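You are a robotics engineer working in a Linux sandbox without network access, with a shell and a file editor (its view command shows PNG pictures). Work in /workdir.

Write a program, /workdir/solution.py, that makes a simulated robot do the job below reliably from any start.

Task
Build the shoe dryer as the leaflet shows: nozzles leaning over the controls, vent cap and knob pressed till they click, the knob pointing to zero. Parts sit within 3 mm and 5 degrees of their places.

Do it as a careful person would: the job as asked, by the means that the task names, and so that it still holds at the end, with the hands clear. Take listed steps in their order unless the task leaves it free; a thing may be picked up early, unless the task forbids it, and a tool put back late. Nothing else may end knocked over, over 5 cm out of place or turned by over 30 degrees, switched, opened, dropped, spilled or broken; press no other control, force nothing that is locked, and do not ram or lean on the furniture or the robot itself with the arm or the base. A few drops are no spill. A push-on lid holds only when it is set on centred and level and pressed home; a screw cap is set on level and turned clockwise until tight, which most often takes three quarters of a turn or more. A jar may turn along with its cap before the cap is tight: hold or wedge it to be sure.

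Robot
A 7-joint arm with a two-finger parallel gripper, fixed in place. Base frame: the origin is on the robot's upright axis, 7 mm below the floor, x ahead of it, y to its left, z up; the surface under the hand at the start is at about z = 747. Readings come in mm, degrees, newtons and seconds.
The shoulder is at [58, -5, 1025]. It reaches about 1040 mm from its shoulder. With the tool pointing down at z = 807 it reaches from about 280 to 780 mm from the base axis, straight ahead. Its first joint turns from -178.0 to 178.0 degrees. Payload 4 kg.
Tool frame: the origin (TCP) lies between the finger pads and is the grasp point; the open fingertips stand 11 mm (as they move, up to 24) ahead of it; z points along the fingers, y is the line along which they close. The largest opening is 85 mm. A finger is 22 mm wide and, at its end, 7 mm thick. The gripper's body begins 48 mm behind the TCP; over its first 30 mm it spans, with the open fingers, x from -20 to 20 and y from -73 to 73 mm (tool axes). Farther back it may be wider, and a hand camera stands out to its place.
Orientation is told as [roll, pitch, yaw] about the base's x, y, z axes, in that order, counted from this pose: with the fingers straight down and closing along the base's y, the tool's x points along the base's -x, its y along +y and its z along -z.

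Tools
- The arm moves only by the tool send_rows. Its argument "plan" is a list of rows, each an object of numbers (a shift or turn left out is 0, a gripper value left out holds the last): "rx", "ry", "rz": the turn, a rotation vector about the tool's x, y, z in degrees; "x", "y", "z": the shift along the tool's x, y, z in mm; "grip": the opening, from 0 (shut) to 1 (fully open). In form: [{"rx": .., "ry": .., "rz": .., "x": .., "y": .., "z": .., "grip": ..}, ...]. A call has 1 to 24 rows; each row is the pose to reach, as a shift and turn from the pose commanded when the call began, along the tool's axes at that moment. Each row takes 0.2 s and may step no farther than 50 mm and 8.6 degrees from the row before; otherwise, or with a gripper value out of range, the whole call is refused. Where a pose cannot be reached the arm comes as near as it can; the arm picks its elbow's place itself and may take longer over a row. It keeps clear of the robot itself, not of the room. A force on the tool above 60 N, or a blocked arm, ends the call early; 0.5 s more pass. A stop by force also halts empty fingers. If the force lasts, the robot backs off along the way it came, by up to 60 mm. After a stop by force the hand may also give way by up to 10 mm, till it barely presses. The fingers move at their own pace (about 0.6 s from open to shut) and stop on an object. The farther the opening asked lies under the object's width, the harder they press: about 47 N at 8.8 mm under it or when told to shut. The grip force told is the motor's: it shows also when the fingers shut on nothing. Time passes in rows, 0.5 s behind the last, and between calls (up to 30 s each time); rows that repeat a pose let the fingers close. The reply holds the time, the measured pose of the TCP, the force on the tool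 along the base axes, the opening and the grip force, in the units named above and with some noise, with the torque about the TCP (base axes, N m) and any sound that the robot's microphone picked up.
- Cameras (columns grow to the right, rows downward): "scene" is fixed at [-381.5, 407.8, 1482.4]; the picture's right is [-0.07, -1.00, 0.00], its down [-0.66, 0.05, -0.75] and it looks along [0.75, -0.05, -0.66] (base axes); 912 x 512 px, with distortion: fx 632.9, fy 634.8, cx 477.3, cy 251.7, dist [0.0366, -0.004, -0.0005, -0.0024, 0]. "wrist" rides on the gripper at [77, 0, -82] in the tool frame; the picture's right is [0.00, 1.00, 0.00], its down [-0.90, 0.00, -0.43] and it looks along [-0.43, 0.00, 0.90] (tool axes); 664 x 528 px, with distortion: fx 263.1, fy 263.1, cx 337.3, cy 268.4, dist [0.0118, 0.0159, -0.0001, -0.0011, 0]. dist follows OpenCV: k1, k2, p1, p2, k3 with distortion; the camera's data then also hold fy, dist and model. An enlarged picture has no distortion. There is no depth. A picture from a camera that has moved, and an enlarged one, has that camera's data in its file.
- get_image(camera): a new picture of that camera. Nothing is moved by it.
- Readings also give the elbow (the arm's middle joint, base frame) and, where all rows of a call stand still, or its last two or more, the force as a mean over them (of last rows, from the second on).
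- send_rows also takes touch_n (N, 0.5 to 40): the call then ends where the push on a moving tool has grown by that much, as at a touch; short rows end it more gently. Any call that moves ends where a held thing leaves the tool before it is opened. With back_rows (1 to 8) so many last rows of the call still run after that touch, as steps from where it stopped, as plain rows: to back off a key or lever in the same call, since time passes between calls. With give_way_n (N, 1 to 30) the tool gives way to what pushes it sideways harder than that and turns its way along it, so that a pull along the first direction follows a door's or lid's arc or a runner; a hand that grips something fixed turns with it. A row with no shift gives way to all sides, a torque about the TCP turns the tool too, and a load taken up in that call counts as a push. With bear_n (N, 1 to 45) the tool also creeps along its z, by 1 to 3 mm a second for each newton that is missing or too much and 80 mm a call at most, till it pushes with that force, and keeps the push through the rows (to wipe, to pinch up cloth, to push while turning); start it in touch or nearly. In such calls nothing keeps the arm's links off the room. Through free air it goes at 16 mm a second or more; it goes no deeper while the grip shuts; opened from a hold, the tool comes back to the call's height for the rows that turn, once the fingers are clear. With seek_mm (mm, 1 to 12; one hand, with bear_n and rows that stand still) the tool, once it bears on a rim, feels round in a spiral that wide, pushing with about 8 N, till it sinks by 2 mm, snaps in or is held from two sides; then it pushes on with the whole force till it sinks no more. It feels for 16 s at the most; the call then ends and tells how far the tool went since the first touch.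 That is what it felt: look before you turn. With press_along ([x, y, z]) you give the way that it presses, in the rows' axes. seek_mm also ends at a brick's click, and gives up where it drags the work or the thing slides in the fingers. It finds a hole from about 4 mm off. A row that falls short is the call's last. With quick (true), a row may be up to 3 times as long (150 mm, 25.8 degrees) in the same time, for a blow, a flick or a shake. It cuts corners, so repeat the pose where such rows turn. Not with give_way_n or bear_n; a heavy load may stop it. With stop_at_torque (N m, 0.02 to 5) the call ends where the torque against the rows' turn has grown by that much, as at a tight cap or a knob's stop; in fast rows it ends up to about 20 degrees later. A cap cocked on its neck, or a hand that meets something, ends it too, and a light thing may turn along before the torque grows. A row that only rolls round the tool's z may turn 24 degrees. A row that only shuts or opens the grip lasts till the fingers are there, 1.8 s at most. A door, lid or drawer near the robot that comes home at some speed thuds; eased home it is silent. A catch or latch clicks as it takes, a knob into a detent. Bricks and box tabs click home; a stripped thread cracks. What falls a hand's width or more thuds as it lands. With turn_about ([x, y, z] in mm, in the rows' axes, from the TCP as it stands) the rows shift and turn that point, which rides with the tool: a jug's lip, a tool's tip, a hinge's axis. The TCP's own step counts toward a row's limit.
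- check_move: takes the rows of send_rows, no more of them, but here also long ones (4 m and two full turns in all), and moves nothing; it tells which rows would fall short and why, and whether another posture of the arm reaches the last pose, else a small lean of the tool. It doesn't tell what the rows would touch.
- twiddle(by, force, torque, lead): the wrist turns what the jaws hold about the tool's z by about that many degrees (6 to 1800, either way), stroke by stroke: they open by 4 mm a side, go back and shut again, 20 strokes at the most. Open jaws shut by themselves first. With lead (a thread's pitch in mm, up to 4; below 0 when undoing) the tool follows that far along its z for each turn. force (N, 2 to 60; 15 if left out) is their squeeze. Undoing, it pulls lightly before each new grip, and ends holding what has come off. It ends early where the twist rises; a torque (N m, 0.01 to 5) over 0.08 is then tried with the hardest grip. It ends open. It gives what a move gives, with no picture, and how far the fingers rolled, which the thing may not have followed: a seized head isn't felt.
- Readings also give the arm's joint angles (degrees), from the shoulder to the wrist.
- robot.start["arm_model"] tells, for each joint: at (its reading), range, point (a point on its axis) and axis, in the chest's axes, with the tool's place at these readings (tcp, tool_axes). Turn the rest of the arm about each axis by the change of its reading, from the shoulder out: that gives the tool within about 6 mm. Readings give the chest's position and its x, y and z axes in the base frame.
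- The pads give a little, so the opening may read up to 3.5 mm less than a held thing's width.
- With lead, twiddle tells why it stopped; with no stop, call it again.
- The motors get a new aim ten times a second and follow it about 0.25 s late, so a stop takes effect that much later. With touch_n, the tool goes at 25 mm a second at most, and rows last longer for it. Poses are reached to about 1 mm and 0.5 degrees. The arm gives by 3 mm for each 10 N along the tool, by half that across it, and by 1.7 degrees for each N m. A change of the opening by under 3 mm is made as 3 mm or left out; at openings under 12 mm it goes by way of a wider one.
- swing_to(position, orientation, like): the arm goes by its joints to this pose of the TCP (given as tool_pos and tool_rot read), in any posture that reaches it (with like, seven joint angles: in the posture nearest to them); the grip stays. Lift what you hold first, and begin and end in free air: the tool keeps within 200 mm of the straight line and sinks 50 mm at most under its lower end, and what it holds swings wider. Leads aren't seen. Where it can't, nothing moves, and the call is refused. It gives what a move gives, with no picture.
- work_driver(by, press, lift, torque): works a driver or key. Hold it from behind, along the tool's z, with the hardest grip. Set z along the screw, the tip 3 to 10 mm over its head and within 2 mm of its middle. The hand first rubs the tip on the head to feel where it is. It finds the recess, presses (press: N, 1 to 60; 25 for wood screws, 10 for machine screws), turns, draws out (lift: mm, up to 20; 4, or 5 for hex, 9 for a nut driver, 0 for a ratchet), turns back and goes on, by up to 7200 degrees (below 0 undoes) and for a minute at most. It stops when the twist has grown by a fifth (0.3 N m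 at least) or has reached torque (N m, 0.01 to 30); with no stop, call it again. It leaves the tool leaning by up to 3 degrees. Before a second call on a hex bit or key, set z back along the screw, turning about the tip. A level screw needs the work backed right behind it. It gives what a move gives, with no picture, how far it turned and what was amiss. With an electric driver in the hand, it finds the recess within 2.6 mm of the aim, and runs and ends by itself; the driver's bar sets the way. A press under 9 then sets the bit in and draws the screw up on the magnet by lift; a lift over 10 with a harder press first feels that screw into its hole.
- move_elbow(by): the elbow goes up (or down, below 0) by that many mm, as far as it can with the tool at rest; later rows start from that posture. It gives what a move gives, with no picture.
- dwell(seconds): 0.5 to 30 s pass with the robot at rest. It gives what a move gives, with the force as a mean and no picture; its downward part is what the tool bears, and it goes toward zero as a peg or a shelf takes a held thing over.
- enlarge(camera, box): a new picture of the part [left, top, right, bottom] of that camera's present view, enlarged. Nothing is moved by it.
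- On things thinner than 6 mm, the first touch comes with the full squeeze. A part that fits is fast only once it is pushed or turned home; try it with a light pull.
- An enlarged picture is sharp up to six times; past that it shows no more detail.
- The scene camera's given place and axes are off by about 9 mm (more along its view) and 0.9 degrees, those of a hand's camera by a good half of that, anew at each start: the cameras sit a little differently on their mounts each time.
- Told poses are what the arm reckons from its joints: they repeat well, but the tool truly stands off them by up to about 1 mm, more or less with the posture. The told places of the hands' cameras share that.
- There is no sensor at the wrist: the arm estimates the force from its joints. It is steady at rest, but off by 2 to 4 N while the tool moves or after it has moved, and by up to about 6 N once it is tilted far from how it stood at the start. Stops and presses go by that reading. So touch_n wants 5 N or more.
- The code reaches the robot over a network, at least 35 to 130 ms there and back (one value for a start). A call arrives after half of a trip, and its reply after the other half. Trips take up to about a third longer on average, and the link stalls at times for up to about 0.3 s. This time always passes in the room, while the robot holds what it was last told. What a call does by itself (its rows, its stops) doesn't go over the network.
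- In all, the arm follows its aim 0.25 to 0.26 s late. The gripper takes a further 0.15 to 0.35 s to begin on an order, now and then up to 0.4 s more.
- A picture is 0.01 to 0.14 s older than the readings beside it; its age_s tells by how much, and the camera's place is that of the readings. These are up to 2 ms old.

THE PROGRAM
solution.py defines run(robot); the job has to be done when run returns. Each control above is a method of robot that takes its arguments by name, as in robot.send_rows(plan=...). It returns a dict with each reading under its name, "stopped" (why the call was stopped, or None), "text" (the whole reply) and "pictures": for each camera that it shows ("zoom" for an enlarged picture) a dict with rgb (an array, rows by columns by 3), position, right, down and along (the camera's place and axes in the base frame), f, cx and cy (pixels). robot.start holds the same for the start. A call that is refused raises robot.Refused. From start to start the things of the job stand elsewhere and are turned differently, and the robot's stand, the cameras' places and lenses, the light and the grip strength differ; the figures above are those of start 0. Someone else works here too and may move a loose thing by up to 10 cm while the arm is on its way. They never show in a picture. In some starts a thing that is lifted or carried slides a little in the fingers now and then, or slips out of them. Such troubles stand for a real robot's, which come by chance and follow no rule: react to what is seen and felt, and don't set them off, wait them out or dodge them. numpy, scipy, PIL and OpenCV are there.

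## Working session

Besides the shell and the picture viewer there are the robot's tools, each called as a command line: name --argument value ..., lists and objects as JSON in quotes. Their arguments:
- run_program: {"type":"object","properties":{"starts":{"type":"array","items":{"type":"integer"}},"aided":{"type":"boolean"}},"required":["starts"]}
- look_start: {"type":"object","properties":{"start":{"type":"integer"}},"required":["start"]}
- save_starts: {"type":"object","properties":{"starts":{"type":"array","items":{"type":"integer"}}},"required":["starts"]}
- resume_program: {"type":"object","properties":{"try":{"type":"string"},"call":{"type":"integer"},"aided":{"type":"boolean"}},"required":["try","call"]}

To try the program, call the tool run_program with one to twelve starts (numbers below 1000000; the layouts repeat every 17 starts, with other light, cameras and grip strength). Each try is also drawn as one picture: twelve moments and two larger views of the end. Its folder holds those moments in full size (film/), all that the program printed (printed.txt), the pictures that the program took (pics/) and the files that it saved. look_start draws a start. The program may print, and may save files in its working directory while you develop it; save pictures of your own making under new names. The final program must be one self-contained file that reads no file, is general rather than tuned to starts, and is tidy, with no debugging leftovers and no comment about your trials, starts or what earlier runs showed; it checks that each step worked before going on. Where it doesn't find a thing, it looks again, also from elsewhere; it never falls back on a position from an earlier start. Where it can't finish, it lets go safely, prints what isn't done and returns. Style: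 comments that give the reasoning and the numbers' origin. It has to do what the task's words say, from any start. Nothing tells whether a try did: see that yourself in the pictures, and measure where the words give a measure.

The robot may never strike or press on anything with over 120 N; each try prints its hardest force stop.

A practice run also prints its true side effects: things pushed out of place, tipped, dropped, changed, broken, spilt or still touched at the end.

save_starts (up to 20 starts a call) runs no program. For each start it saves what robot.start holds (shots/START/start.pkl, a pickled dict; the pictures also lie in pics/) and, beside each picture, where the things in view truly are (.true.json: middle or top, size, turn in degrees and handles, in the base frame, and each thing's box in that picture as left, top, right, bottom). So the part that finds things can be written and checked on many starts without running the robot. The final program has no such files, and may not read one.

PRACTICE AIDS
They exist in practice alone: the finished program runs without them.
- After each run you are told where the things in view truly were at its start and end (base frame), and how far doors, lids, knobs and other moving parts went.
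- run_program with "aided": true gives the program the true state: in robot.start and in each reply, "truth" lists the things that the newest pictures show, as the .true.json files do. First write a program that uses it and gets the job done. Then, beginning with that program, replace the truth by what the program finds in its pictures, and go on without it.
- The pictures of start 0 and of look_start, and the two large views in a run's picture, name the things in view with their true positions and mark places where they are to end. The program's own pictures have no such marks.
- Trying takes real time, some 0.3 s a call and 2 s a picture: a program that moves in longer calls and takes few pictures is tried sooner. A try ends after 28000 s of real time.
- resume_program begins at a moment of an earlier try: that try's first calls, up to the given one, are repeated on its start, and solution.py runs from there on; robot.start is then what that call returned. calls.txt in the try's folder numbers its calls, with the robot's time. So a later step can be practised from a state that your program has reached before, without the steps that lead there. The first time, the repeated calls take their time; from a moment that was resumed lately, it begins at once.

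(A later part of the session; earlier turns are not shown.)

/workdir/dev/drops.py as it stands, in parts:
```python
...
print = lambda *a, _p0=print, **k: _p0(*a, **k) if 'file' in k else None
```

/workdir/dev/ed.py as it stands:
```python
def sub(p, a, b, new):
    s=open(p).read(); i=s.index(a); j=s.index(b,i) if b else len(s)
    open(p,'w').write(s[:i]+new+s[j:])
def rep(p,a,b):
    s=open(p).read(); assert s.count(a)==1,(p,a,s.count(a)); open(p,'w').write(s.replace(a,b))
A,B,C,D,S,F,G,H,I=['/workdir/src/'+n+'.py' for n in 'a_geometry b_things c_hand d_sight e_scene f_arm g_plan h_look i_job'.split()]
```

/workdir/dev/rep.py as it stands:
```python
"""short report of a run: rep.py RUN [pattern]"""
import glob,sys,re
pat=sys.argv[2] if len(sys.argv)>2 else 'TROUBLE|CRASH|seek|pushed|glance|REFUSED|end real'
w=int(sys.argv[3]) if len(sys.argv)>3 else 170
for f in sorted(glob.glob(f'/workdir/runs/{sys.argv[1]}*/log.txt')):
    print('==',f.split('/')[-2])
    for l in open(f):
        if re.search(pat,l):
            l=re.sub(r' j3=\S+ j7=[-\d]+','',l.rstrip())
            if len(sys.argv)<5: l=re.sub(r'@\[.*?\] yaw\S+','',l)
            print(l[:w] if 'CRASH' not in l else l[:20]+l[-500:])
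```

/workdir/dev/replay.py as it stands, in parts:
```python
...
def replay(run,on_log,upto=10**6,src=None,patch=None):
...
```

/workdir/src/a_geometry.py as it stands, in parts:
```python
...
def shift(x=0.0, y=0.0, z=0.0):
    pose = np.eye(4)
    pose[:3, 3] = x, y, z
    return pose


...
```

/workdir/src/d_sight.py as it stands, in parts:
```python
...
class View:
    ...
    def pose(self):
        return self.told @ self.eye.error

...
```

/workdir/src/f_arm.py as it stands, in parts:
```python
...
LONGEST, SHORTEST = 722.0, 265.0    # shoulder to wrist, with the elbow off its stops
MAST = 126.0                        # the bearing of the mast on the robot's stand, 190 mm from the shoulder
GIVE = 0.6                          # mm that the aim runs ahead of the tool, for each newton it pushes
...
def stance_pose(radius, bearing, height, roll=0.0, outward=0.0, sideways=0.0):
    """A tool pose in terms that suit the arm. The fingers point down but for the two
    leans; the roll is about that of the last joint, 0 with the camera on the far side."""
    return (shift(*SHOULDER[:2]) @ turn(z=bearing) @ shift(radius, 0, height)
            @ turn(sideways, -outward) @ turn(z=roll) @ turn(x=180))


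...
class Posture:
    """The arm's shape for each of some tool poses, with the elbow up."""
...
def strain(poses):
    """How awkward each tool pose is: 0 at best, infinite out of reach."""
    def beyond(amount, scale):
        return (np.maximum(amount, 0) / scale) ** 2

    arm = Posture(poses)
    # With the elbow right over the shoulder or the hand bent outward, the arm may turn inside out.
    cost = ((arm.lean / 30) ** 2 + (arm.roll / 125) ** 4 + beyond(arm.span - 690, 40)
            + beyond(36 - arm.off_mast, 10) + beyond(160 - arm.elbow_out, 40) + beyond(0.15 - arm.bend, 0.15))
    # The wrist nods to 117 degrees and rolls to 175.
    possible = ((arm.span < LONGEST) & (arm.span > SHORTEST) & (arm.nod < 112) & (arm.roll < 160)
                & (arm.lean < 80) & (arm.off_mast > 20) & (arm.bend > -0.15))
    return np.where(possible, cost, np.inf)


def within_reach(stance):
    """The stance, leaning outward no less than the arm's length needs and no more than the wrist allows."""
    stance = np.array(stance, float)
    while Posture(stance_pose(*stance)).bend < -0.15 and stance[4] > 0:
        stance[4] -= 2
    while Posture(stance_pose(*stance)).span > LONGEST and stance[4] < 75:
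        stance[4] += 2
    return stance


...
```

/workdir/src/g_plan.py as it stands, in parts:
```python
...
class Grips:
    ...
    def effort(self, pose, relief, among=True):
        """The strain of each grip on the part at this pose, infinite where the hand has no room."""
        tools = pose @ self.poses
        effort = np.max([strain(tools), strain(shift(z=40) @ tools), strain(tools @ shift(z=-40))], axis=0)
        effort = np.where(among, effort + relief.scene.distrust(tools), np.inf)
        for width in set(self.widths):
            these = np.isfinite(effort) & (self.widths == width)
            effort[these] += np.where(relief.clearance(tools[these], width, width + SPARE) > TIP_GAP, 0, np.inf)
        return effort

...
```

```bash
cd /workdir && cat src/h_look.py
```

```text
# ---------------------------------------------------------------------------
# Looking with the hand's camera
# ---------------------------------------------------------------------------

LIKELY = 0.22       # the least likeness of a thing that is really there
BORNE_OUT = 0.55    # the least share of its edges that show where they should
PLAIN = 0.06        # a patterned face varies by more than this in log brightness, a plain one by less
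LEANS = (12, 25, 0)  # of the hand, for scans along the table's middle, far side and near side


def log(*words):
    pass


class Lookout:
    """Takes the camera where it is needed, and keeps the scene up to date."""

    def __init__(self, robot, arm):
        self.robot, self.arm, self.scene = robot, arm, Scene()
        self.eye = Eye(robot.start["pictures"]["wrist"])
        self.first = self.view(robot.start["pictures"]["wrist"])

    def view(self, picture):
        return View(picture, self.eye, apply(self.arm.pose, finger_triangles(self.arm.width)))

    def wide(self):
        return self.view(self.robot.get_image(camera="wrist")["pictures"]["wrist"])

    def close(self, middle, radius):
        """An enlarged view of a ball round the middle."""
        local, size = apply(inv(self.arm.pose @ CAMERA @ self.eye.error), middle), self.first.size
        half = np.clip(self.first.focus[0] * radius / local[2], 50, size[1] / 2) * size / size[1]
        centre = np.clip(self.first.pixels(local), half, size - half)
        box = [int(round(edge)) for edge in (*(centre - half), *(centre + half))]
        return self.view(self.robot.enlarge(camera="wrist", box=box)["pictures"]["zoom"])

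    def relief(self):
        return Relief(self.scene, self.arm.held)

    def stations(self, lean):
        """Poses along the table from which the camera looks down from over 500 mm.
        At the first of the LEANS it sees from 300 to 900 mm out."""
        reach = (self.scene.table - SHOULDER)[:, :2]
        low, high = np.percentile(heading(reach[norm(reach, axis=1) < 700].T), [8, 92])
        bearings = np.linspace(low, min(high, MAST - 40), 4)
        if stance_of(self.arm.aim)[1] > bearings.mean():
            bearings = bearings[::-1]
        radius = 455 + HAND * np.sin(np.radians(lean))
        return [stance_pose(radius, bearing, self.scene.height + 430, 0, lean) for bearing in bearings]

    def scan(self, lean):
        views, relief = [], self.relief()
        for station in self.stations(lean):
            self.arm.travel(station, relief, None if self.arm.held else OPENING)
            views.append(self.wide())
        return views

    def mend_posture(self):
        """An arm that has turned inside out would soon meet its stops; it is righted high over the table."""
        arm, joints = self.arm, self.arm.reading["joint angles"]
        if abs(joints[2]) > 90 or abs(joints[4]) > 120 or joints[5] < -25:
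            with suppress(Trouble):
                arm.travel(self.stations(0)[1], self.relief())
            _, bearing, height, roll, _, _ = stance_of(arm.pose)
            if height > self.scene.height + 300:
                arm.swing([bearing, 20, 0, 60, 0, 90, roll])

    def survey(self):
        """Finds the table and everything on it, looking from farther out while something is missing."""
        picture = self.robot.start["pictures"]["scene"]
        overview = View(picture, Eye(picture))
        self.scene.find_table([overview, self.first])
        # Bigger things come first, so that a smaller one of their colour is not seen in them.
        wanted = [LEAFLET, BASE, NOZZLE, NOZZLE, BRIDGE, COLLAR, COLLAR, FILTER, HOLDER, PUCK, DUCT, DUCT, CAP, KNOB]
        for lean in LEANS:
            views = self.scan(lean)
            self.scene.find_table([overview, self.first, *views])
            for kind in list(wanted):
                thing = self.spot(kind, views, [overview] if kind is LEAFLET else [])
                if thing:
                    wanted.remove(kind)
                    self.scene.things.append(thing)
                    if kind is BASE:
                        self.calibrate(thing, views)
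                elif kind in (LEAFLET, BASE):
                    break
            if not wanted:
                return self.scene.find_props(views, self.loose(BRIDGE)[0].middle)
        raise Trouble(f"the {wanted[0].name} is nowhere to be seen")

    def loose(self, *kinds):
        return [thing for thing in self.scene.others(self.arm.held, *self.scene.built) if thing.kind in kinds]

    def spot(self, kind, views, rough_views=(), sought=()):
        """The likeliest upright thing of the kind in the wide views, if there is one."""
        found = self.scene.search(kind, [*views, *rough_views], kind.rests[:1], *sought)[:8]
        poses = [pose for score, pose in found if score > max(found[0][0] - 0.12, LIKELY)]
        if kind is BASE:    # only its edges tell its front from its back
            poses += [pose @ turn(z=180) for pose in poses]
        if not poses:
            return None
        slack = FREE if kind is BRIDGE else LEVEL if kind in (BASE, LEAFLET, FILTER) else STANDING
        thing, share = best_fit(kind, poses, views, self.scene.others(*sought), slack, 30 if kind in (BASE, LEAFLET) else 8)
        log("spot", thing, found[0][0], share, views)
        return thing

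    def calibrate(self, base, views):
        """Finds how the camera sits on the hand, and the table's height: the base has to
        stand in one place, however the hand is rolled and leant to look at it."""
        leaflet = self.scene.things[0]
        fit([base], views, [], LEVEL, 25, calibrate=True)
        views, relief = list(views), self.relief()
        for wish in [(0, 40, 0), (-90, 10, 20), (-30, -10, 0), (30, 20, -20), (100, 10, 0)]:
            self.arm.travel(viewpoints(base.middle, [(0, -70, 290)], wish, relief)[0], relief)
            views.append(self.close(base.middle, 150))
        fit([base], views, [], LEVEL, 12, calibrate=True)
        met, sought = fit([base], views[-5:], [], LEVEL, 2, calibrate=True)
        log("calibrated", base, met / sought, self.eye.error[:3, 3], turn_vector(self.eye.error), views[-5:])
        if met < BORNE_OUT * sought:
            raise Trouble("the pictures of the base do not agree")
        self.scene.built, self.scene.height = [base], base.pose[2, 3]
        leaflet.pose[2, 3] = self.scene.height
        fit([leaflet], views[:-5], [base], STANDING, 25)

    def views_from(self, places, middle, radius, axis=np.zeros(3)):
        relief, wish = self.relief(), (np.clip(stance_of(self.arm.aim)[3], -90, 90), 0, 0)
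        others = [thing for thing in self.scene.things if norm((thing.middle - middle)[:2]) > 25]
        views = []
        for pose in sorted(viewpoints(middle, places, wish, relief, others, axis),
                           key=lambda pose: norm(pose[:3, 3] - self.arm.aim[:3, 3])):
            self.arm.travel(pose, relief, OPENING)
            views.append(self.close(middle, radius))
        return views

    def pair(self, part):
        """Two close views, from 40 degrees apart; wider ones of a part that has fallen."""
        distance = 210 + 1.1 * part.shape.radius
        places = [(side * 0.36 * distance, -0.2 * distance, distance) for side in (-1, 1)]
        return self.views_from(places, part.middle, part.shape.radius + (80 if part.fallen else 50))

    def check_base(self, views):
        """Measures the base in the same views as a part on it, so that the camera's errors cancel."""
        built = self.scene.built
        before = built[0].middle
        poses = [thing.pose for thing in built]
        met, sought = fit(built, views, self.scene.others(*built), (3, 3, 1, 0.02, 0.02, 0.3), 3)
        log("base", built[0], met / sought, built[0].middle - before)
        if met > BORNE_OUT * sought:
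            return
        found = self.spot(BASE, self.scan(LEANS[0]), sought=built)
        for thing, pose in zip(built, poses):
            thing.pose = found.pose @ inv(poses[0]) @ pose if found else pose
        raise Trouble("the base had to be found anew")

    def recognise(self, part, hints=(), aimed=False):
        """Measures the part from near by, in all six directions. Returns whether it is there."""
        kind, scene, others = part.kind, self.scene, self.scene.others(part)
        views = self.pair(part)
        if scene.over_base(part.middle):
            self.check_base(views)
        votes = scene.votes(views, kind.colour, part, scene.built[0])
        span = np.arange(-15, 16, 2.5)
        feet = lattice(part.middle[0] + span, part.middle[1] + span, [part.points[:, 2].min()])
        poses = [pose for _, pose in guesses(kind, views, votes, feet, kind.rests[:1])[:3]]
        if kind is BRIDGE:      # it may lie askew on its rest
            poses += [poses[0] @ about(kind.shape.middle, shift(z=9) @ turn(x=roll)) for roll in (-26, 0, 26)]
        found, share = best_fit(kind, [part.pose, *hints, *poses], views, others, FREE, 6)
        if part.fallen or share < 0.7:
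            poses = [found.pose, *tumbled_guesses(kind, views, votes)]
            poses += [pose for _, pose in scene.search(kind, views, kind.rests, part, scene.built[0])[:8]]
            found, share = best_fit(kind, poses, views, others, FREE, 6)
            flips = [about(kind.shape.middle, turn(*axis)) for axis in 180 * np.eye(4, 3)]
            found, share = best_fit(kind, found.pose @ flips, views, others, FREE, 4)
        alike = likeness(found, views, votes, np.zeros((1, 3)))[0][0]
        log("recognise", found, share, alike, part.fallen, views)
        if alike < LIKELY or found.middle[2] < scene.height - 10:
            return False
        if not aimed and norm(found.middle - part.middle) > 35:
            part.pose = found.pose      # it was at the pictures' edge
            return self.recognise(part, aimed=True)
        if share < BORNE_OUT or found.points[:, 2].min() < scene.height - 6:
            return False
        part.pose, part.fallen = found.pose, False
        self.settle(part, views)
        if kind is BRIDGE and not scene.over_base(part.middle):
            scene.find_props([*views, self.wide()], part.middle)
        return True

    def settle(self, part, views):
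        """Adds to the fit what edges cannot tell: which end is up, and that what seems level is level."""
        kind, others = part.kind, self.scene.others(part)
        if kind.pattern is not None:
            lying = kind is not FILTER and abs(part.pose[2, 2]) < 0.6
            end_on = self.views_from([(0, -20, 210)], part.middle, 50, part.pose[:3, 2]) if lying else []
            find_top(part, [*views, *end_on])
        up = part.pose[:3, 2] * np.sign(part.pose[2, 2])
        if angle_between(up, UP) < np.degrees(4.0 / part.shape.radius):
            part.pose = about(part.middle, turn_onto(up, UP)) @ part.pose
            fit([part], views, others, LEVEL, 2)
            find_pointer(part, views)
        elif kind.turns > 2:    # a round part is turned about its axis so that one of its pinches is level
            part.pose = part.pose @ turn(z=heading(part.pose[2]) + 90)
        part.pose = shift(z=max(self.scene.height - part.points[:, 2].min(), 0)) @ part.pose

    def examine(self, part, hints=()):
        """Measures the part; if it is not where it was, looks round, and then all along the table."""
        last_seen = part.pose
        with suppress(OutOfSight):
            if self.recognise(part, hints):
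                return
        for lean in (None, *LEANS):
            views = [self.wide()] if lean is None else self.scan(lean)
            found = self.scene.search(part.kind, views, part.kind.rests, part, self.scene.built[0])
            tried = []
            # It is most likely to be near where it was.
            for score, pose in sorted(found, key=lambda guess: norm((guess[1] - last_seen)[:3, 3]) / 1500 - guess[0]):
                if score > LIKELY and len(tried) < 3 and all(norm(pose[:3, 3] - at) > 50 for at in tried):
                    tried.append(pose[:3, 3])
                    part.pose = pose
                    log("candidate", part, score, views)
                    with suppress(OutOfSight):
                        if self.recognise(part):
                            return
        part.pose = last_seen
        raise Trouble(f"the {part.kind.name} is nowhere to be seen")

    def glance(self, part):
        """Brings those of the part's neighbours up to date that are no longer where they were."""
        views = [self.wide()]
        for thing in self.loose(*{seat.kind for seat in SEATS}):
            if thing is not part and norm(thing.middle - part.middle) < 300:
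                votes = self.scene.votes(views, thing.kind.colour, thing)
                (alike,), (seen,) = likeness(thing, views, votes, np.zeros((1, 3)))
                if seen > 0.6 and alike < LIKELY / 2:
                    log("glance: gone", thing, alike, seen, views)
                    self.examine(thing)

    def measure_held(self, view):
        """Finds the part in the fingers, where it may have slid or turned between the pads."""
        part, tool, others = self.arm.held, self.arm.pose, self.scene.others(self.arm.held)
        axes, pads = tool[:3, :3], apply(tool, [0, 0, fingertip(self.arm.width) - 8])

        def best_of(poses):
            return best_fit(part.kind, poses, [view], others, (4, 3, 4, 3, 4, 2), 4, axes)

        found, share = best_of([part.pose, shift(*4 * axes[:, 2]) @ part.pose])
        if share < 0.85:
            slides = lattice(range(-15, 16, 3), [0], range(-3, 28, 3)) @ axes.T
            votes, poses = [view.votes(part.kind.colour)], []
            for angle in range(-60, 61, 10):
                turned = Thing(part.kind, about(pads, turn(*angle * axes[:, 1])) @ part.pose)
                scores = likeness(turned, [view], votes, slides)[0] - norm(slides, axis=1) / 400
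                poses.append(shift(*slides[scores.argmax()]) @ turned.pose)
            slid, slid_share = best_of(poses)
            if slid_share > share + 0.15:   # one view alone is easily misread
                found, share = slid, slid_share
        if turn_between(found.pose, part.pose) < np.degrees(1.2 / part.shape.radius):   # within the fit's error
            found.pose = shift(*found.middle - part.middle) @ part.pose
            fit([found], [view], others, (4, 3, 4, 0.05, 0.05, 0.5), 2, axes)
        find_pointer(found, [view])
        log("in hand", found, share, (found.middle - part.middle) @ tool[:3, :3], turn_vector(found.pose @ inv(part.pose)) @ tool[:3, :3], [view])
        # A part that cannot be made out is taken to hang lower by the pads' length.
        part.pose = found.pose if share > BORNE_OUT else shift(z=-20) @ part.pose
        self.arm.hold(part)
        if share < BORNE_OUT:
            raise Trouble(f"the {part.kind.name} cannot be made out in the fingers")


def tumbled_guesses(kind, views, votes):
    """Likely poses of a thing that may lie any way up, round where the views' rays
    through the biggest patch of its colour meet."""
    squares, origins = [], []
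    for view, vote in zip(views, votes):
        mask = cv2.morphologyEx((vote > 0).astype(np.uint8), cv2.MORPH_OPEN, np.ones((7, 7)))
        count, _, stats, centres = cv2.connectedComponentsWithStats(mask)
        if count < 2:
            return []
        centre = centres[1 + np.argmax(stats[1:, cv2.CC_STAT_AREA])]
        ray = view.pose[:3, :3] @ np.r_[(centre - view.centre) / view.focus, 1]
        squares.append(np.eye(3) - np.outer(ray, ray) / (ray @ ray))
        origins.append(squares[-1] @ view.pose[:3, 3])
    span = np.arange(-12, 13, 6)
    middles = np.linalg.solve(sum(squares), sum(origins)) + lattice(span, span, span)
    leans = [turn(x=tilt) @ turn(z=side) @ shift(*-kind.shape.middle)
             for tilt in np.linspace(0, 180, 9) for side in range(0, 360, 30)]
    return [pose for _, pose in guesses(kind, views, votes, middles, leans)[:30]]


def find_top(part, views):
    """Turns the part's pose over if its pattern shows at the wrong end. A running median
    along the pattern's line keeps the edge of a shadow, and drops dots and strokes."""
    kind, strengths = part.kind, []
    for pose in (part.pose, part.pose @ kind.flip):
        points, seen = apply(pose, kind.pattern), []
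        for view in views:
            sight = (view.pose[:3, 3] - points[0]) @ pose[:3, :3]
            if (abs(sight[1]) if kind is FILTER else sight[2]) > 0.5 * norm(sight):
                light = view.read(view.tone, view.local(points)).mean(1)
                seen.append(np.std(light - median_filter(light, 19)))
        strengths.append(max(seen, default=PLAIN))
    log("top", part, np.array(strengths), views)
    if strengths[1] > strengths[0]:
        part.pose = part.pose @ kind.flip


def find_pointer(part, views):
    """Turns a knob's pose to its white pointer: first to the brightest spot on a circle
    on its top, then along the pointer's own middle line, which is good to half a degree."""
    def light(view, points):
        return view.read(view.tone, view.local(apply(part.pose, points))).sum(1)

    if part.kind is KNOB:
        ring = circle(17, 18.7, steps=120)
        around = sum(np.roll(light(view, ring), k) for view in views for k in range(-2, 3))
        part.pose = part.pose @ turn(z=heading(ring[np.argmax(around)]) - 90)
        xs, ys, slopes = np.arange(-4, 4.01, 0.05), np.arange(4.5, 12.1, 0.5), []
        for view in views:
            strip = light(view, lattice(xs, ys, [18.7])).reshape(len(xs), -1)
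            white = np.clip((strip - strip.min(0)) / (np.ptp(strip, axis=0) + 1e-6), 0.501, 0.9) - 0.5
            slopes.append(np.polyfit(ys, xs @ white / white.sum(0), 1)[0])
        part.pose = part.pose @ turn(z=-np.degrees(np.arctan(np.mean(slopes))))
```

```bash
cd /workdir && cat src/i_job.py
```

```text
# ---------------------------------------------------------------------------
# The job
# ---------------------------------------------------------------------------

ROUNDS = 16     # for one part: it takes 3 if all goes well, and 7 if it falls on its head


def backed_off(tool, width, part):
    """The tool's pose, drawn back along the fingers till their tips are 18 mm from the part."""
    return tool @ shift(z=apply(inv(tool), part.points)[:, 2].min() - fingertip(width) - 18)


class Builder:
    def __init__(self, robot):
        self.robot, self.arm = robot, Arm(robot)
        self.look = Lookout(robot, self.arm)
        self.scene, self.empty = self.look.scene, list(SEATS)

    @property
    def base(self):
        return self.scene.built[0]

    def take(self, part, grip, width):
        """Picks the part up, after a last look from just over it."""
        arm, name = self.arm, part.kind.name
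        arm.travel(backed_off(part.pose @ grip, width, part), self.look.relief(), width + SPARE)
        view = self.look.close(part.middle, part.shape.radius + 30)
        found, share = best_fit(part.kind, [part.pose], [view], self.scene.others(part), (3, 3, 0.5, 0.1, 0.1, 2), 3)
        log("pregrasp", found, share, found.middle - part.middle, [view])
        if share < BORNE_OUT or norm(found.middle - part.middle) > 4:
            raise Trouble(f"the {name} is no longer where it was")
        part.pose = found.pose
        if arm.move(part.pose @ grip, 4, touch_n=TOUCH) and norm((arm.pose - part.pose @ grip)[:3, 3]) > 2.5:
            raise Trouble(f"the fingers met something on their way to the {name}")
        arm.grip(width - 12)    # full force from 8.8 mm under the width, and the pads give by some more
        log("gripped", arm.width, width, arm.reading["gripper_force"])
        if abs(arm.width - width) > 4:
            arm.grip(max(arm.width, width) + SPARE)
            raise Trouble(f"the fingers did not close on the {name}")
        arm.hold(part)
        arm.rise(20, stride=6)

    def let_go(self):
        arm, part, width = self.arm, self.arm.held, self.arm.width
        arm.held = None
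        arm.grip(width + SPARE)
        arm.move(backed_off(arm.pose, width, part), 10)

    def set_down(self, goal):
        self.arm.travel(shift(z=20) @ goal @ inv(self.arm.in_hand), self.look.relief())
        self.arm.lower(30)
        self.let_go()

    def shove(self, part):
        """Pushes the part out of a tight spot."""
        arm = self.arm
        first, last = plan_shove(part, self.scene)
        log("nudge", part, stance_of(first), (last - first)[:3, 3])
        arm.travel(shift(z=40) @ first, self.look.relief(), 0)
        if arm.move(first, 4, touch_n=TOUCH) and norm((arm.pose - first)[:3, 3]) > 4:
            raise Trouble(f"the fingers met something on their way to the {part.kind.name}")
        arm.move(last, 5, touch_n=TOUCH)
        part.pose, part.fallen = shift(*0.85 * (arm.pose - first)[:2, 3]) @ part.pose, True
        arm.move(line(arm.pose, first, 10)[0])
        arm.rise(40)

    def insert(self, part, seat, goal):
        """Brings the held part over its seat, lines both up in one picture, and lowers it by feel."""
        arm, on_base = self.arm, inv(self.base.pose) @ goal

        def tool(height):
            return shift(z=height) @ self.base.pose @ on_base @ inv(arm.in_hand)

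        def gap():
            return arm.pose[2, 3] - tool(0)[2, 3]

        for attempt in range(4):
            arm.travel(tool(seat.depth + 20), self.look.relief())
            view = self.look.close(part.middle - 10 * UP, part.shape.radius + 50)
            self.look.check_base([view, self.look.wide()])
            self.look.measure_held(view)
            if np.isinf(strain(tool(0))) or self.look.relief().clearance(tool(seat.depth / 2), arm.width) < 0:
                raise Trouble(f"the {part.kind.name} has shifted too far in the fingers")
            arm.move(tool(seat.depth + 8), 4, touch_n=TOUCH)
            arm.move(tool(-7), 2, touch_n=TOUCH)
            log("down", gap(), seat.depth, arm.reading["ft_force"], arm.reading.get("heard"))
            if attempt and gap() > seat.depth - 4:
                arm.seek()
                log("seek", gap(), (arm.pose - tool(0))[:3, 3], arm.reading["stopped"])
            if gap() < seat.depth - 4:
                # It is in; a tight seat takes more force, but at over 20 N the part would slide in the pads.
                if gap() > 2.5:
                    arm.lower(gap(), force=18)
                    log("pushed", gap(), arm.reading["ft_force"], arm.reading.get("heard"))
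                return self.let_go()
        raise Trouble(f"the {part.kind.name} does not go in")

    def press(self, part, gap):
        """Presses the part home with the shut fingertips; harder, if a catch does not click."""
        arm, relief, snaps = self.arm, self.look.relief(), self.arm.snaps
        top = apply(part.pose, part.shape.middle + [0, 0, np.sign(part.pose[2, 2]) * part.shape.middle[2]])
        over = shift(z=15) @ poke(top, stance_of(arm.aim)[3], Relief(self.scene, part))
        arm.travel(over, relief, 0)
        if not arm.lower(15):
            raise Trouble(f"the {part.kind.name} is not under the fingertips")
        z = arm.pose[2, 3]
        # A catch takes up to 45 N. Stops come 0.25 s late, so longer rows press about 10 N harder.
        for force, stride in [(25, 1.0), (40, 1.0), (40, 2.5)]:
            arm.lower(gap, force, stride)
            log("press", force, stride, arm.pose[2, 3] - z, arm.reading["ft_force"], arm.reading.get("heard"), (arm.reading["stopped"] or "")[:70])
            if arm.snaps > snaps or not part.kind.clicks and z - arm.pose[2, 3] > gap - 1.5:
                break
        arm.move(over, 10)

    def recover(self):
        """Gets the hand empty and clear."""
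        arm = self.arm
        with suppress(Trouble):
            arm.move(shift(z=40) @ arm.pose, 10)
        self.look.mend_posture()
        if arm.held:
            self.set_down(plan_parking(arm.held, arm.in_hand, self.look.relief()))

    def judge(self, part, seat):
        """Whether the part has entered the seat, whether it is straight, and how far it is from home."""
        goal = min(seat.poses(self.base), key=lambda pose: turn_between(pose, part.pose))
        *off, gap = part.middle - apply(goal, part.shape.middle)
        *tilt, twist = turn_vector(part.pose @ inv(goal))
        entered = norm(off) < 4 and gap < seat.depth - 4 and norm(tilt) < 10
        if entered:
            log("check", part, np.r_[off, gap], np.r_[tilt, twist])
        return entered, norm(tilt) < 4.5 and abs(twist) < (2 if part.kind is KNOB else 20), gap

    def install(self, part, seats):
        """Looks at the part and does what it needs next, till it is seen to sit in one of the seats.
        Returns that seat."""
        kind, scene, snaps = part.kind, self.scene, self.arm.snaps
        hints, presses, troubled, scene.mishaps = [], 0, False, []
        for _ in range(ROUNDS):
            try:
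                if troubled:
                    self.recover()
                    troubled = False
                if part.fallen:
                    part.pose = shift(z=scene.ground(part.middle) - part.points[:, 2].min()) @ part.pose
                self.look.mend_posture()
                self.look.examine(part, hints)
                seat = min(seats, key=lambda seat: seat.distance(self.base, part))
                entered, straight, gap = self.judge(part, seat)
                if entered and (self.arm.snaps > snaps or presses > 1 if kind.clicks else straight and gap < 2):
                    return seat
                if entered and straight and kind in (FILTER, PUCK, CAP, KNOB, BRIDGE) and presses < 2:
                    self.press(part, max(gap, 0))
                    presses += 1
                    continue
                self.look.glance(part)
                hints, presses = [], 0
                # A knob's pointer can only be read while it stands upright.
                plan = plan_move(part, seat.poses(self.base), Relief(scene, part),
                                 direct=kind is not KNOB or part.pose[2, 2] > 0.999)
                if not plan:
                    self.shove(part)
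                    continue
                grip, width, goal, last = plan
                log("plan", part, width, last, stance_of(part.pose @ grip), stance_of(goal @ grip), apply(grip, [0, 0, fingertip(width)]))
                self.take(part, grip, width)
                if last:
                    self.insert(part, seat, goal)
                else:
                    self.set_down(goal)
                hints = [goal]
            except (Trouble, self.robot.Refused) as trouble:
                log("TROUBLE", trouble)
                print(f"Trying again: {trouble}.")
                troubled = True
                if not part.fallen:
                    scene.mishaps.append(self.arm.target)
        raise Trouble(f"the {kind.name} could not be fitted")

    def build(self):
        self.look.survey()
        while self.empty:
            seats = [seat for seat in self.empty if seat.kind is self.empty[0].kind]
            part = min(self.look.loose(seats[0].kind), key=lambda part: seats[0].distance(self.base, part))
            self.empty.remove(self.install(part, seats))
            self.scene.built.append(part)

    def withdraw(self):
        """Leaves the hand empty and high over the table."""
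        if self.scene.built:
            self.recover()
            self.arm.travel(self.look.stations(0)[1], self.look.relief(), OPENING)


def run(robot):
    builder = Builder(robot)
    for step in (builder.build, builder.withdraw):
        try:
            step()
        except (Trouble, robot.Refused) as trouble:
            print(f"Giving up: {trouble}.")
    missing = ", ".join(seat.kind.name for seat in builder.empty)
    print(f"Not fitted: {missing}." if missing else "The shoe dryer is built.")
```

```bash
cd /workdir && python --version && cp -r src src_v13 && cat > /tmp/e1.py <<'EOF'
from ed import *
rep(F, '''    while Posture(stance_pose(*stance)).span > LONGEST and stance[4] < 75:
        stance[4] += 2
    return stance
''', '''    while stance[4] < 75:
        arm = Posture(stance_pose(*stance))
        if arm.span < LONGEST and arm.nod < NOD:
            break
        stance[4] += 2
    return stance
''')
rep(F, '''"""The stance, leaning outward no less than the arm's length needs and no more than the wrist allows."""''',
 '''"""The stance, with its outward lean changed as far as the arm's length and the wrist's range demand."""''')
rep(F, '''MAST = 126.0 ''', '''NOD, ROLL = 112.0, 160.0            # the wrist's stops are at 117 and 175 degrees
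MAST = 126.0 ''')
rep(F, '''    # The wrist nods to 117 degrees and rolls to 175.
''', '')
rep(F, '(arm.nod < 112) & (arm.roll < 160)', '(arm.nod < NOD) & (arm.roll < ROLL)')
rep(G, 'strain(shift(z=40) @ tools), strain(tools @ shift(z=-40))', 'strain(shift(z=40) @ tools), strain(tools @ shift(z=-60))')
EOF
PYTHONPATH=dev python /tmp/e1.py; python dev/rep.py 013 "shifted too far|found anew" 200 | head -40; ls runs 2>/dev/null | head; ls
```

```text
Python 3.13.15
== 013_start34
== 013_start35
== 013_start36
== 013_start37
[433 869s] TROUBLE the base had to be found anew
== 013_start38
== 013_start39
[451 928s] TROUBLE the base had to be found anew
[465 957s] TROUBLE the base had to be found anew
[515 1088s] TROUBLE the base had to be found anew
[528 1115s] TROUBLE the base had to be found anew
[541 1143s] TROUBLE the base had to be found anew
[554 1171s] TROUBLE the base had to be found anew
[567 1200s] TROUBLE the base had to be found anew
[580 1229s] TROUBLE the base had to be found anew
== 013_start40
[111 198s] TROUBLE the vent cap has shifted too far in the fingers
[129 228s] TROUBLE the vent cap has shifted too far in the fingers
== 013_start41
== 013_start43
== 013_start46
[99 179s] TROUBLE the vent cap has shifted too far in the fingers
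== 013_start48
== 013_start50
002_start0
003_start0
004_start16
005_start15
006_start1
006_start11
006_start13
006_start19
006_start24
006_start26
build.sh
dev
mont.py
pics
runs
shots
solution.py
src
src_v13
start0
```

```bash
cd /workdir && cat dev/replay.py dev/rep.py dev/tr.py dev/chk.py dev/fin.py
```

```text
"""Replays a recorded run through its own program; returns the log entries with their objects."""
import pickle,glob,cv2,copy,numpy as np,os
class Done(BaseException): pass
class Fake:
    class Refused(Exception): pass
    def __init__(s,d,upto): s.start=d['start'];s.calls=d['calls'];s.i=0;s.upto=min(upto,len(s.calls))
    def __getattr__(s,name):
        def call(**k):
            if s.i>=s.upto: raise Done()
            n,_,r=s.calls[s.i];s.i+=1
            if n!=name: print('diverged at',s.i,n,name);raise Done()
            if isinstance(r,str): raise s.Refused(r)
            return {**r,'pictures':{c:{**p,'rgb':cv2.imdecode(p['rgb'],1)} for c,p in r['pictures'].items()}}
        return call
def replay(run,on_log,upto=10**6,src=None,patch=None):
    f=glob.glob(f'/workdir/runs/{run}')[0]
    g={};exec(compile(open(src or f+'/solution.py').read(),'solution.py','exec'),g)
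    os.makedirs('/tmp/rp',exist_ok=True);g['_S']['dir']='/tmp/rp'
    g['log']=lambda *w:on_log(g,*w)
    if patch: patch(g)
    try: g['run'](Fake(pickle.load(open(f+'/calls.pkl','rb')),upto))
    except Done: pass
    return g
"""short report of a run: rep.py RUN [pattern]"""
import glob,sys,re
pat=sys.argv[2] if len(sys.argv)>2 else 'TROUBLE|CRASH|seek|pushed|glance|REFUSED|end real'
w=int(sys.argv[3]) if len(sys.argv)>3 else 170
for f in sorted(glob.glob(f'/workdir/runs/{sys.argv[1]}*/log.txt')):
    print('==',f.split('/')[-2])
    for l in open(f):
        if re.search(pat,l):
            l=re.sub(r' j3=\S+ j7=[-\d]+','',l.rstrip())
            if len(sys.argv)<5: l=re.sub(r'@\[.*?\] yaw\S+','',l)
            print(l[:w] if 'CRASH' not in l else l[:20]+l[-500:])
import glob,sys,re,itertools
for f in sorted(glob.glob(f'/workdir/runs/{sys.argv[1]}*/log.txt')):
    L=[]
    for l in open(f):
        m=re.match(r'\[(\d+) .*?\](#\d+)? (TROUBLE|FAILED|CRASH|REFUSED|seek|glance: gone|nudge) (.*)',l)
        if m:
            t=m[4].replace('the ','');t=t[-150:] if m[3]=='CRASH' else t.split('@')[0][:60] if m[3]!='seek' else t[:4]
            L.append((m[1],('' if m[3]=='TROUBLE' else m[3]+' ')+t))
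    o=[]
    for k,g in itertools.groupby(L,key=lambda x:x[1]):
        g=list(g);o.append(f"{g[0][0]} {k}"+(f" x{len(g)}" if len(g)>1 else ''))
    print('==',f.split('/')[-2],'; '.join(o))
"""per try: sounds, largest force, and (if aided) the true errors at the last sight of each part"""
import pickle,glob,sys,numpy as np,collections
for f in sorted(glob.glob(f'/workdir/runs/{sys.argv[1]}*/calls.pkl')):
    C=[(i+1,c[2]) for i,c in enumerate(pickle.load(open(f,'rb'))['calls']) if isinstance(c[2],dict)]
    F=max((np.linalg.norm(r['ft_force']),i) for i,r in C if 'ft_force' in r)
    print(f.split('/')[-2],' '.join(f"{i}:{r['heard']}" for i,r in C if r.get('heard')),'F%.0f@%d'%F,'end',C[-1][1].get('tool_pos'))
"""aided runs: true tilt / place of every part at its last 'check' """
import glob,sys,re
for f in sorted(glob.glob(f'/workdir/runs/{sys.argv[1]}*/log.txt')):
    L=[l for l in open(f)];bad=[]
    for l in L:
        m=re.search(r'check (.*?)@.* t(\d+) ',l)
        if m and int(m[2])>3 and not(m[1] in('cedar puck','duct bridge') and int(m[2])>176): bad.append((l.split()[0],m[1],m[2]))
    if bad: print(f.split('/')[-2],bad)
```

```bash
cd /workdir && python dev/rep.py 013 "recognise duct bridge" 200; python dev/rep.py 012 "recognise duct bridge" 200; python dev/rep.py 013_start39 "\] base|found anew" 160 | sed -n 15,60p
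```

```text
== 013_start34
[282 542s]#59 recognise duct bridge tilt12.1 ERR[-1.0, -0.7, 0.8] 0.3 t5 0.71 0.79 False
[291 558s]#61 recognise duct bridge tilt5.0 ERR[0.3, 0.3, 0.1] 0.3 t5 0.98 0.84 False
[306 586s]#63 recognise duct bridge tilt6.5 ERR[-0.6, 0.7, 0.3] 0.3 t6 0.89 0.68 True
[310 615s]#64 recognise duct bridge tilt6.4 ERR[-0.6, 0.8, -0.0] 0.3 t6 0.89 0.66 True
[328 674s]#67 recognise duct bridge tilt0.7 ERR[-0.0, 0.7, 0.3] -0.2 t0 0.91 0.63 False
== 013_start35
[370 711s]#77 recognise duct bridge tilt4.3 ERR[0.2, 0.6, -2.3] -0.3 t4 0.67 0.74 False
[389 765s]#80 recognise duct bridge tilt0.2 ERR[1.2, 0.7, -3.6] -0.2 t0 0.89 0.67 False
== 013_start36
[331 640s]#67 recognise duct bridge tilt0.2 ERR[0.4, -0.5, 0.6] -0.5 t0 0.95 0.83 False
[345 663s]#69 recognise duct bridge tilt111.0 ERR[0.9, -0.6, 0.0] -0.4 t111 0.98 0.59 True
[349 690s]#70 recognise duct bridge tilt110.9 ERR[0.6, -1.2, -1.6] -0.3 t111 0.89 0.56 True
[364 741s]#72 recognise duct bridge tilt0.9 ERR[153.8, -270.1, -69.8] 77.5 t111 0.91 0.86 False
[383 774s]#75 recognise duct bridge tilt0.6 ERR[0.2, 0.1, -0.8] -0.3 t180 0.84 0.62 False
== 013_start37
[355 684s]#76 recognise duct bridge tilt6.6 ERR[0.1, 0.6, -0.9] -0.4 t7 0.94 0.82 False
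[369 709s]#78 recognise duct bridge tilt134.5 ERR[0.0, -0.5, -0.8] 0.3 t45 0.91 0.70 True
[373 732s]#79 recognise duct bridge tilt45.0 ERR[0.3, 0.2, 0.1] 0.3 t45 0.97 0.70 True
[389 779s]#81 recognise duct bridge tilt0.6 ERR[-0.2, -0.0, -0.6] -0.2 t0 0.83 0.84 False
[407 809s]#84 recognise duct bridge tilt170.8 ERR[-1.4, -0.5, -0.7] 0.5 t0 0.62 0.59 False
[438 878s]#88 recognise duct bridge tilt178.9 ERR[0.3, -0.3, -1.3] -0.2 t0 0.80 0.64 False
== 013_start38
[280 539s]#60 recognise duct bridge tilt4.2 ERR[-0.2, -0.6, -0.2] 0.4 t4 0.97 0.80 False
[299 576s]#63 recognise duct bridge tilt0.4 ERR[0.6, -0.3, -0.7] -0.5 t0 0.95 0.69 False
== 013_start39
[300 601s]#63 recognise duct bridge tilt28.8 ERR[0.3, -1.9, -3.4] 0.4 t29 0.84 0.83 False
[315 630s]#65 recognise duct bridge tilt8.9 ERR[-1.0, 0.5, -0.8] -0.6 t0 0.73 0.79 False
[327 648s]#67 recognise duct bridge tilt0.2 ERR[0.4, -1.0, -0.6] -0.4 t0 0.89 0.81 False
[340 668s]#69 recognise duct bridge tilt0.5 ERR[0.2, -1.1, -0.7] -0.2 t0 0.87 0.83 True
[358 717s]#72 recognise duct bridge tilt0.8 ERR[0.3, 0.4, -2.5] -0.3 t0 0.80 0.68 False
== 013_start40
[309 556s]#67 recognise duct bridge tilt29.9 ERR[-0.3, -0.5, -3.7] -0.2 t30 0.92 0.84 False
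[325 591s]#69 recognise duct bridge tilt0.7 ERR[0.9, 0.7, -2.4] 0.3 t0 0.96 0.83 False
[344 624s]#72 recognise duct bridge tilt0.1 ERR[1.2, 0.7, -2.2] -0.0 t0 0.93 0.69 False
== 013_start41
[245 471s]#55 recognise duct bridge tilt6.8 ERR[1.1, -0.1, 0.1] 0.2 t7 0.98 0.81 False
[263 505s]#58 recognise duct bridge tilt0.4 ERR[0.1, 0.3, -0.8] -0.5 t0 0.82 0.65 False
== 013_start43
[265 489s]#56 recognise duct bridge tilt0.5 ERR[-0.0, 1.5, -0.7] -0.2 t0 0.88 0.81 False
[283 522s]#59 recognise duct bridge tilt0.4 ERR[-0.1, 1.1, -0.8] -0.5 t0 0.89 0.64 False
== 013_start46
[276 506s]#59 recognise duct bridge tilt6.9 ERR[-0.3, -0.8, -0.6] -0.2 t7 0.91 0.80 False
[294 557s]#62 recognise duct bridge tilt1.4 ERR[-0.9, -0.7, -1.4] 0.1 t0 0.81 0.59 False
== 013_start48
[281 555s]#59 recognise duct bridge tilt0.1 ERR[-0.5, 1.2, 1.3] 0.1 t0 0.96 0.82 False
[295 581s]#61 recognise duct bridge tilt0.5 ERR[-10.0, -4.9, 0.7] -0.0 t0 0.65 0.62 True
[299 606s]#62 recognise duct bridge tilt0.3 ERR[-0.8, 0.8, 1.2] -0.1 t0 0.88 0.77 True
[317 658s]#65 recognise duct bridge tilt0.1 ERR[-0.7, 1.4, 1.4] -0.3 t0 0.91 0.63 False
== 013_start50
[339 693s]#72 recognise duct bridge tilt1.1 ERR[0.6, -0.3, -0.8] -0.1 t0 0.88 0.80 False
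[353 720s]#74 recognise duct bridge tilt0.5 ERR[0.7, -0.9, -0.5] -0.3 t0 0.77 0.57 True
[357 745s]#75 recognise duct bridge tilt2.8 ERR[0.5, -1.3, -1.5] -0.2 t0 0.72 0.59 True
== 012_start18
[238 439s]#52 recognise duct bridge tilt4.2 ERR[-0.3, -0.3, -0.8] -0.1 t4 0.93 0.80 False
[256 474s]#55 recognise duct bridge tilt0.3 ERR[0.8, -0.9, -0.9] 0.1 t0 0.86 0.66 False
== 012_start19
[210 384s]#46 recognise duct bridge tilt0.2 ERR[0.0, -0.3, 0.3] -0.3 t0 0.97 0.80 False
[228 418s]#49 recognise duct bridge tilt1.1 ERR[0.4, 0.1, -0.5] -0.3 t0 0.86 0.64 False
== 012_start20
[210 380s]#46 recognise duct bridge tilt6.8 ERR[0.3, 0.8, -0.6] -0.5 t7 0.98 0.83 False
[228 414s]#49 recognise duct bridge tilt3.3 ERR[0.3, 0.5, -1.1] -0.0 t0 0.81 0.62 False
== 012_start21
[223 396s]#48 recognise duct bridge tilt4.3 ERR[0.1, 0.1, -2.5] 0.5 t4 0.92 0.79 False
[242 432s]#51 recognise duct bridge tilt0.3 ERR[1.2, 0.1, -1.1] 0.5 t0 0.94 0.64 False
== 012_start22
[212 387s]#46 recognise duct bridge tilt29.8 ERR[-0.5, 0.1, -0.8] 0.4 t29 0.99 0.84 False
[227 433s]#48 recognise duct bridge tilt0.6 ERR[-0.9, -0.1, -2.0] 0.0 t0 0.75 0.84 False
[245 466s]#51 recognise duct bridge tilt0.2 ERR[-1.0, -0.2, -0.5] 0.3 t0 0.85 0.62 False
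== 012_start23
[231 420s]#50 recognise duct bridge tilt149.9 ERR[-0.2, -0.6, 0.3] -0.2 t30 0.96 0.79 False
[244 463s]#52 recognise duct bridge tilt1.8 ERR[0.7, -0.6, -0.2] 0.5 t0 0.87 0.78 True
[262 513s]#55 recognise duct bridge tilt0.1 ERR[0.6, -0.3, 0.1] 0.4 t0 0.83 0.64 False
== 012_start25
[221 415s]#49 recognise duct bridge tilt3.0 ERR[-0.4, 1.1, -1.7] -0.1 t0 0.89 0.80 False
[240 453s]#52 recognise duct bridge tilt0.5 ERR[-0.2, -0.0, -2.2] -0.5 t0 0.89 0.67 False
== 012_start27
[239 445s]#52 recognise duct bridge tilt21.0 ERR[0.2, 0.2, 1.2] 0.6 t20 1.00 0.85 False
[254 478s]#54 recognise duct bridge tilt0.4 ERR[-0.5, -0.1, 1.2] 0.0 t0 0.97 0.83 False
[267 502s]#56 recognise duct bridge tilt170.0 ERR[3.8, -4.5, 7.4] -2.1 t144 0.54 0.45 True
[271 529s]#57 recognise duct bridge tilt143.5 ERR[-0.5, -0.3, 1.3] -0.2 t144 0.95 0.63 True
[281 588s]#58 recognise duct bridge tilt162.1 ERR[5.5, 8.0, 4.0] -0.1 t162 0.71 0.69 True
[299 632s]#61 recognise duct bridge tilt0.2 ERR[-0.4, -0.3, 0.7] -0.3 t180 0.89 0.66 False
== 012_start28
[223 404s]#50 recognise duct bridge tilt5.7 ERR[-2.3, -0.4, -4.9] 0.0 t4 0.67 0.79 False
[228 425s]#52 recognise duct bridge tilt176.2 ERR[0.4, -0.5, 0.5] 0.4 t4 0.60 0.73 False
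[246 476s]#55 recognise duct bridge tilt0.4 ERR[0.3, 0.2, -0.1] 0.6 t0 0.85 0.67 False
== 012_start30
[212 388s]#46 recognise duct bridge tilt23.2 ERR[-0.0, -0.0, -0.7] 0.3 t23 0.99 0.84 False
[228 423s]#48 recognise duct bridge tilt0.1 ERR[0.4, 0.6, -0.5] -0.1 t0 0.79 0.84 False
[247 457s]#51 recognise duct bridge tilt0.8 ERR[0.4, 0.3, -0.7] -0.3 t0 0.88 0.58 False
== 012_start31
[207 369s]#46 recognise duct bridge tilt0.5 ERR[-0.8, 0.6, -1.3] 0.1 t0 0.97 0.81 False
[226 405s]#49 recognise duct bridge tilt1.2 ERR[-0.3, 1.1, -1.5] -0.2 t0 0.90 0.62 False
== 012_start32
[222 403s]#49 recognise duct bridge tilt6.7 ERR[0.1, -0.7, -0.5] -0.2 t7 0.92 0.81 False
[240 438s]#52 recognise duct bridge tilt0.4 ERR[1.4, -0.3, -0.7] -0.0 t0 0.91 0.66 False
[215 387s] base dryer base tilt0.0 ERR[0.3, -0.0, 1.4] -0.3 t0 0.77 [-0.21, 0.61, 0.61]
[223 402s] base dryer base tilt0.0 ERR[-0.6, -0.3, 0.9] -0.2 t0 0.71 [-0.85, -0.31, -0.42]
[244 450s] base dryer base tilt0.0 ERR[0.1, 0.2, 1.1] -0.2 t0 0.69 [0.71, 0.47, 0.11]
[267 515s] base dryer base tilt0.0 ERR[0.1, -0.2, 1.6] -0.2 t0 0.70 [-0.06, -0.37, 0.54]
[275 531s] base dryer base tilt0.0 ERR[-0.2, -0.4, 1.4] -0.3 t0 0.65 [-0.23, -0.22, -0.23]
[288 566s] base dryer base tilt0.0 ERR[0.7, -0.0, 1.0] -0.4 t0 0.76 [0.89, 0.43, -0.4]
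[296 581s] base dryer base tilt0.1 ERR[0.4, -0.4, 1.0] -0.3 t0 0.65 [-0.37, -0.42, -0.01]
[350 700s] base dryer base tilt0.1 ERR[0.7, 0.3, 1.0] -0.3 t0 0.93 [0.3, 0.69, 0.04]
[358 717s] base dryer base tilt0.1 ERR[0.4, -0.4, 1.4] -0.3 t0 0.60 [-0.24, -0.63, 0.38]
[418 868s] base dryer base tilt0.1 ERR[-0.9, -0.6, 1.3] -0.2 t0 0.74 [-1.33, -0.19, -0.02]
[426 883s] base dryer base tilt0.1 ERR[-0.1, -0.3, 1.2] -0.3 t0 0.65 [0.84, 0.27, -0.16]
[443 913s] base dryer base tilt0.1 ERR[0.4, 0.2, 2.0] -0.5 t0 0.50 [0.51, 0.46, 0.76]
[451 928s] TROUBLE the base had to be found anew
[457 942s] base dryer base tilt0.0 ERR[0.8, 0.4, 1.3] 0.1 t0 0.54 [-1.12, 0.42, 0.55]
[465 957s] TROUBLE the base had to be found anew
[471 970s] base dryer base tilt0.0 ERR[1.1, -0.5, 1.2] -0.2 t0 0.75 [-0.64, -0.41, 0.02]
[499 1056s] base dryer base tilt0.0 ERR[-0.7, -0.6, 1.3] -0.3 t0 0.72 [-1.81, -0.17, 0.16]
[507 1072s] base dryer base tilt0.0 ERR[0.1, -0.2, 0.3] -0.4 t0 0.49 [0.85, 0.44, -1.01]
[515 1088s] TROUBLE the base had to be found anew
[520 1098s] base dryer base tilt0.0 ERR[1.7, 0.3, 1.2] -0.3 t0 0.49 [-0.57, 0.58, -0.04]
[528 1115s] TROUBLE the base had to be found anew
[533 1126s] base dryer base tilt0.0 ERR[2.1, -0.3, 1.0] -0.4 t0 0.46 [-0.3, -0.04, -0.68]
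[541 1143s] TROUBLE the base had to be found anew
[546 1153s] base dryer base tilt0.0 ERR[1.1, -0.2, 1.0] -0.3 t0 0.50 [-0.94, 0.08, -0.51]
[554 1171s] TROUBLE the base had to be found anew
[559 1182s] base dryer base tilt0.0 ERR[1.3, -0.1, 1.2] -0.5 t0 0.53 [-0.57, 0.21, 0.21]
[567 1200s] TROUBLE the base had to be found anew
[572 1211s] base dryer base tilt0.0 ERR[1.3, -0.2, 0.6] -0.4 t0 0.48 [-0.72, 0.27, -0.44]
[580 1229s] TROUBLE the base had to be found anew
[585 1240s] base dryer base tilt0.0 ERR[1.3, -0.2, 0.8] -0.3 t0 0.55 [-0.56, -0.19, -0.27]
```

```bash
cd /workdir && cat > dev/grab.py <<'EOF'
import sys,pickle,numpy as np
from replay import replay
for run in sys.argv[1:]:
    out=[]
    def on(g,*w):
        if w[0]=='recognise' and w[1].kind.name=='duct bridge':
            sc=g['_S']['scene']
            tt=[t for t in g['_S']['truth'] if t['name']=='duct bridge']
            out.append(dict(n=len(g['_S']['calls']),pose=w[1].pose.copy(),share=w[2],truth=tt,
                views=[dict({k:v for k,v in vars(v).items() if k not in('eye','tone','colours')},error=v.eye.error.copy(),grey=v.eye.grey) for v in w[-1]],
                things=[(t.kind.name,t.pose.copy()) for t in sc.things if t.kind.name!='duct bridge']))
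    replay(run,on)
    pickle.dump(out,open(f'/tmp/br_{run}.pkl','wb'))
    print(run,len(out),flush=True)
EOF
export PYTHONPATH=dev OMP_NUM_THREADS=1 OPENBLAS_NUM_THREADS=1; (python dev/grab.py 013_start34 013_start35 013_start39 013_start40 > /tmp/g1.txt 2>&1 &) ; python dev/grab.py 013_start48 012_start27 012_start28 013_start37 2>&1 | grep -v Trying; sleep 20; grep -v Trying /tmp/g1.txt
```

```text
Traceback (most recent call last):
  File "/workdir/dev/grab.py", line 2, in <module>
    from replay import replay
  File "/workdir/dev/replay.py", line 2, in <module>
    import pickle,glob,cv2,copy,numpy as np,os
ModuleNotFoundError: No module named 'cv2'
Traceback (most recent call last):
  File "/workdir/dev/grab.py", line 2, in <module>
    from replay import replay
  File "/workdir/dev/replay.py", line 2, in <module>
    import pickle,glob,cv2,copy,numpy as np,os
ModuleNotFoundError: No module named 'cv2'
```

```bash
cd /workdir && export OMP_NUM_THREADS=1 OPENBLAS_NUM_THREADS=1; python dev/grab.py 013_start34 013_start35 013_start39 013_start40 > /tmp/g1.txt 2>&1 & cd /workdir; python dev/grab.py 013_start48 012_start27 012_start28 013_start37 2>&1 | grep -v Trying; wait; grep -v Trying /tmp/g1.txt
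```

```text
diverged at 74 send_rows swing_to
013_start48 0
The shoe dryer is built.
012_start27 6
The shoe dryer is built.
012_start28 3
diverged at 30 enlarge swing_to
013_start37 0
diverged at 31 enlarge swing_to
013_start34 0
diverged at 32 send_rows swing_to
013_start35 0
diverged at 32 enlarge swing_to
013_start39 0
diverged at 63 send_rows swing_to
013_start40 0
```

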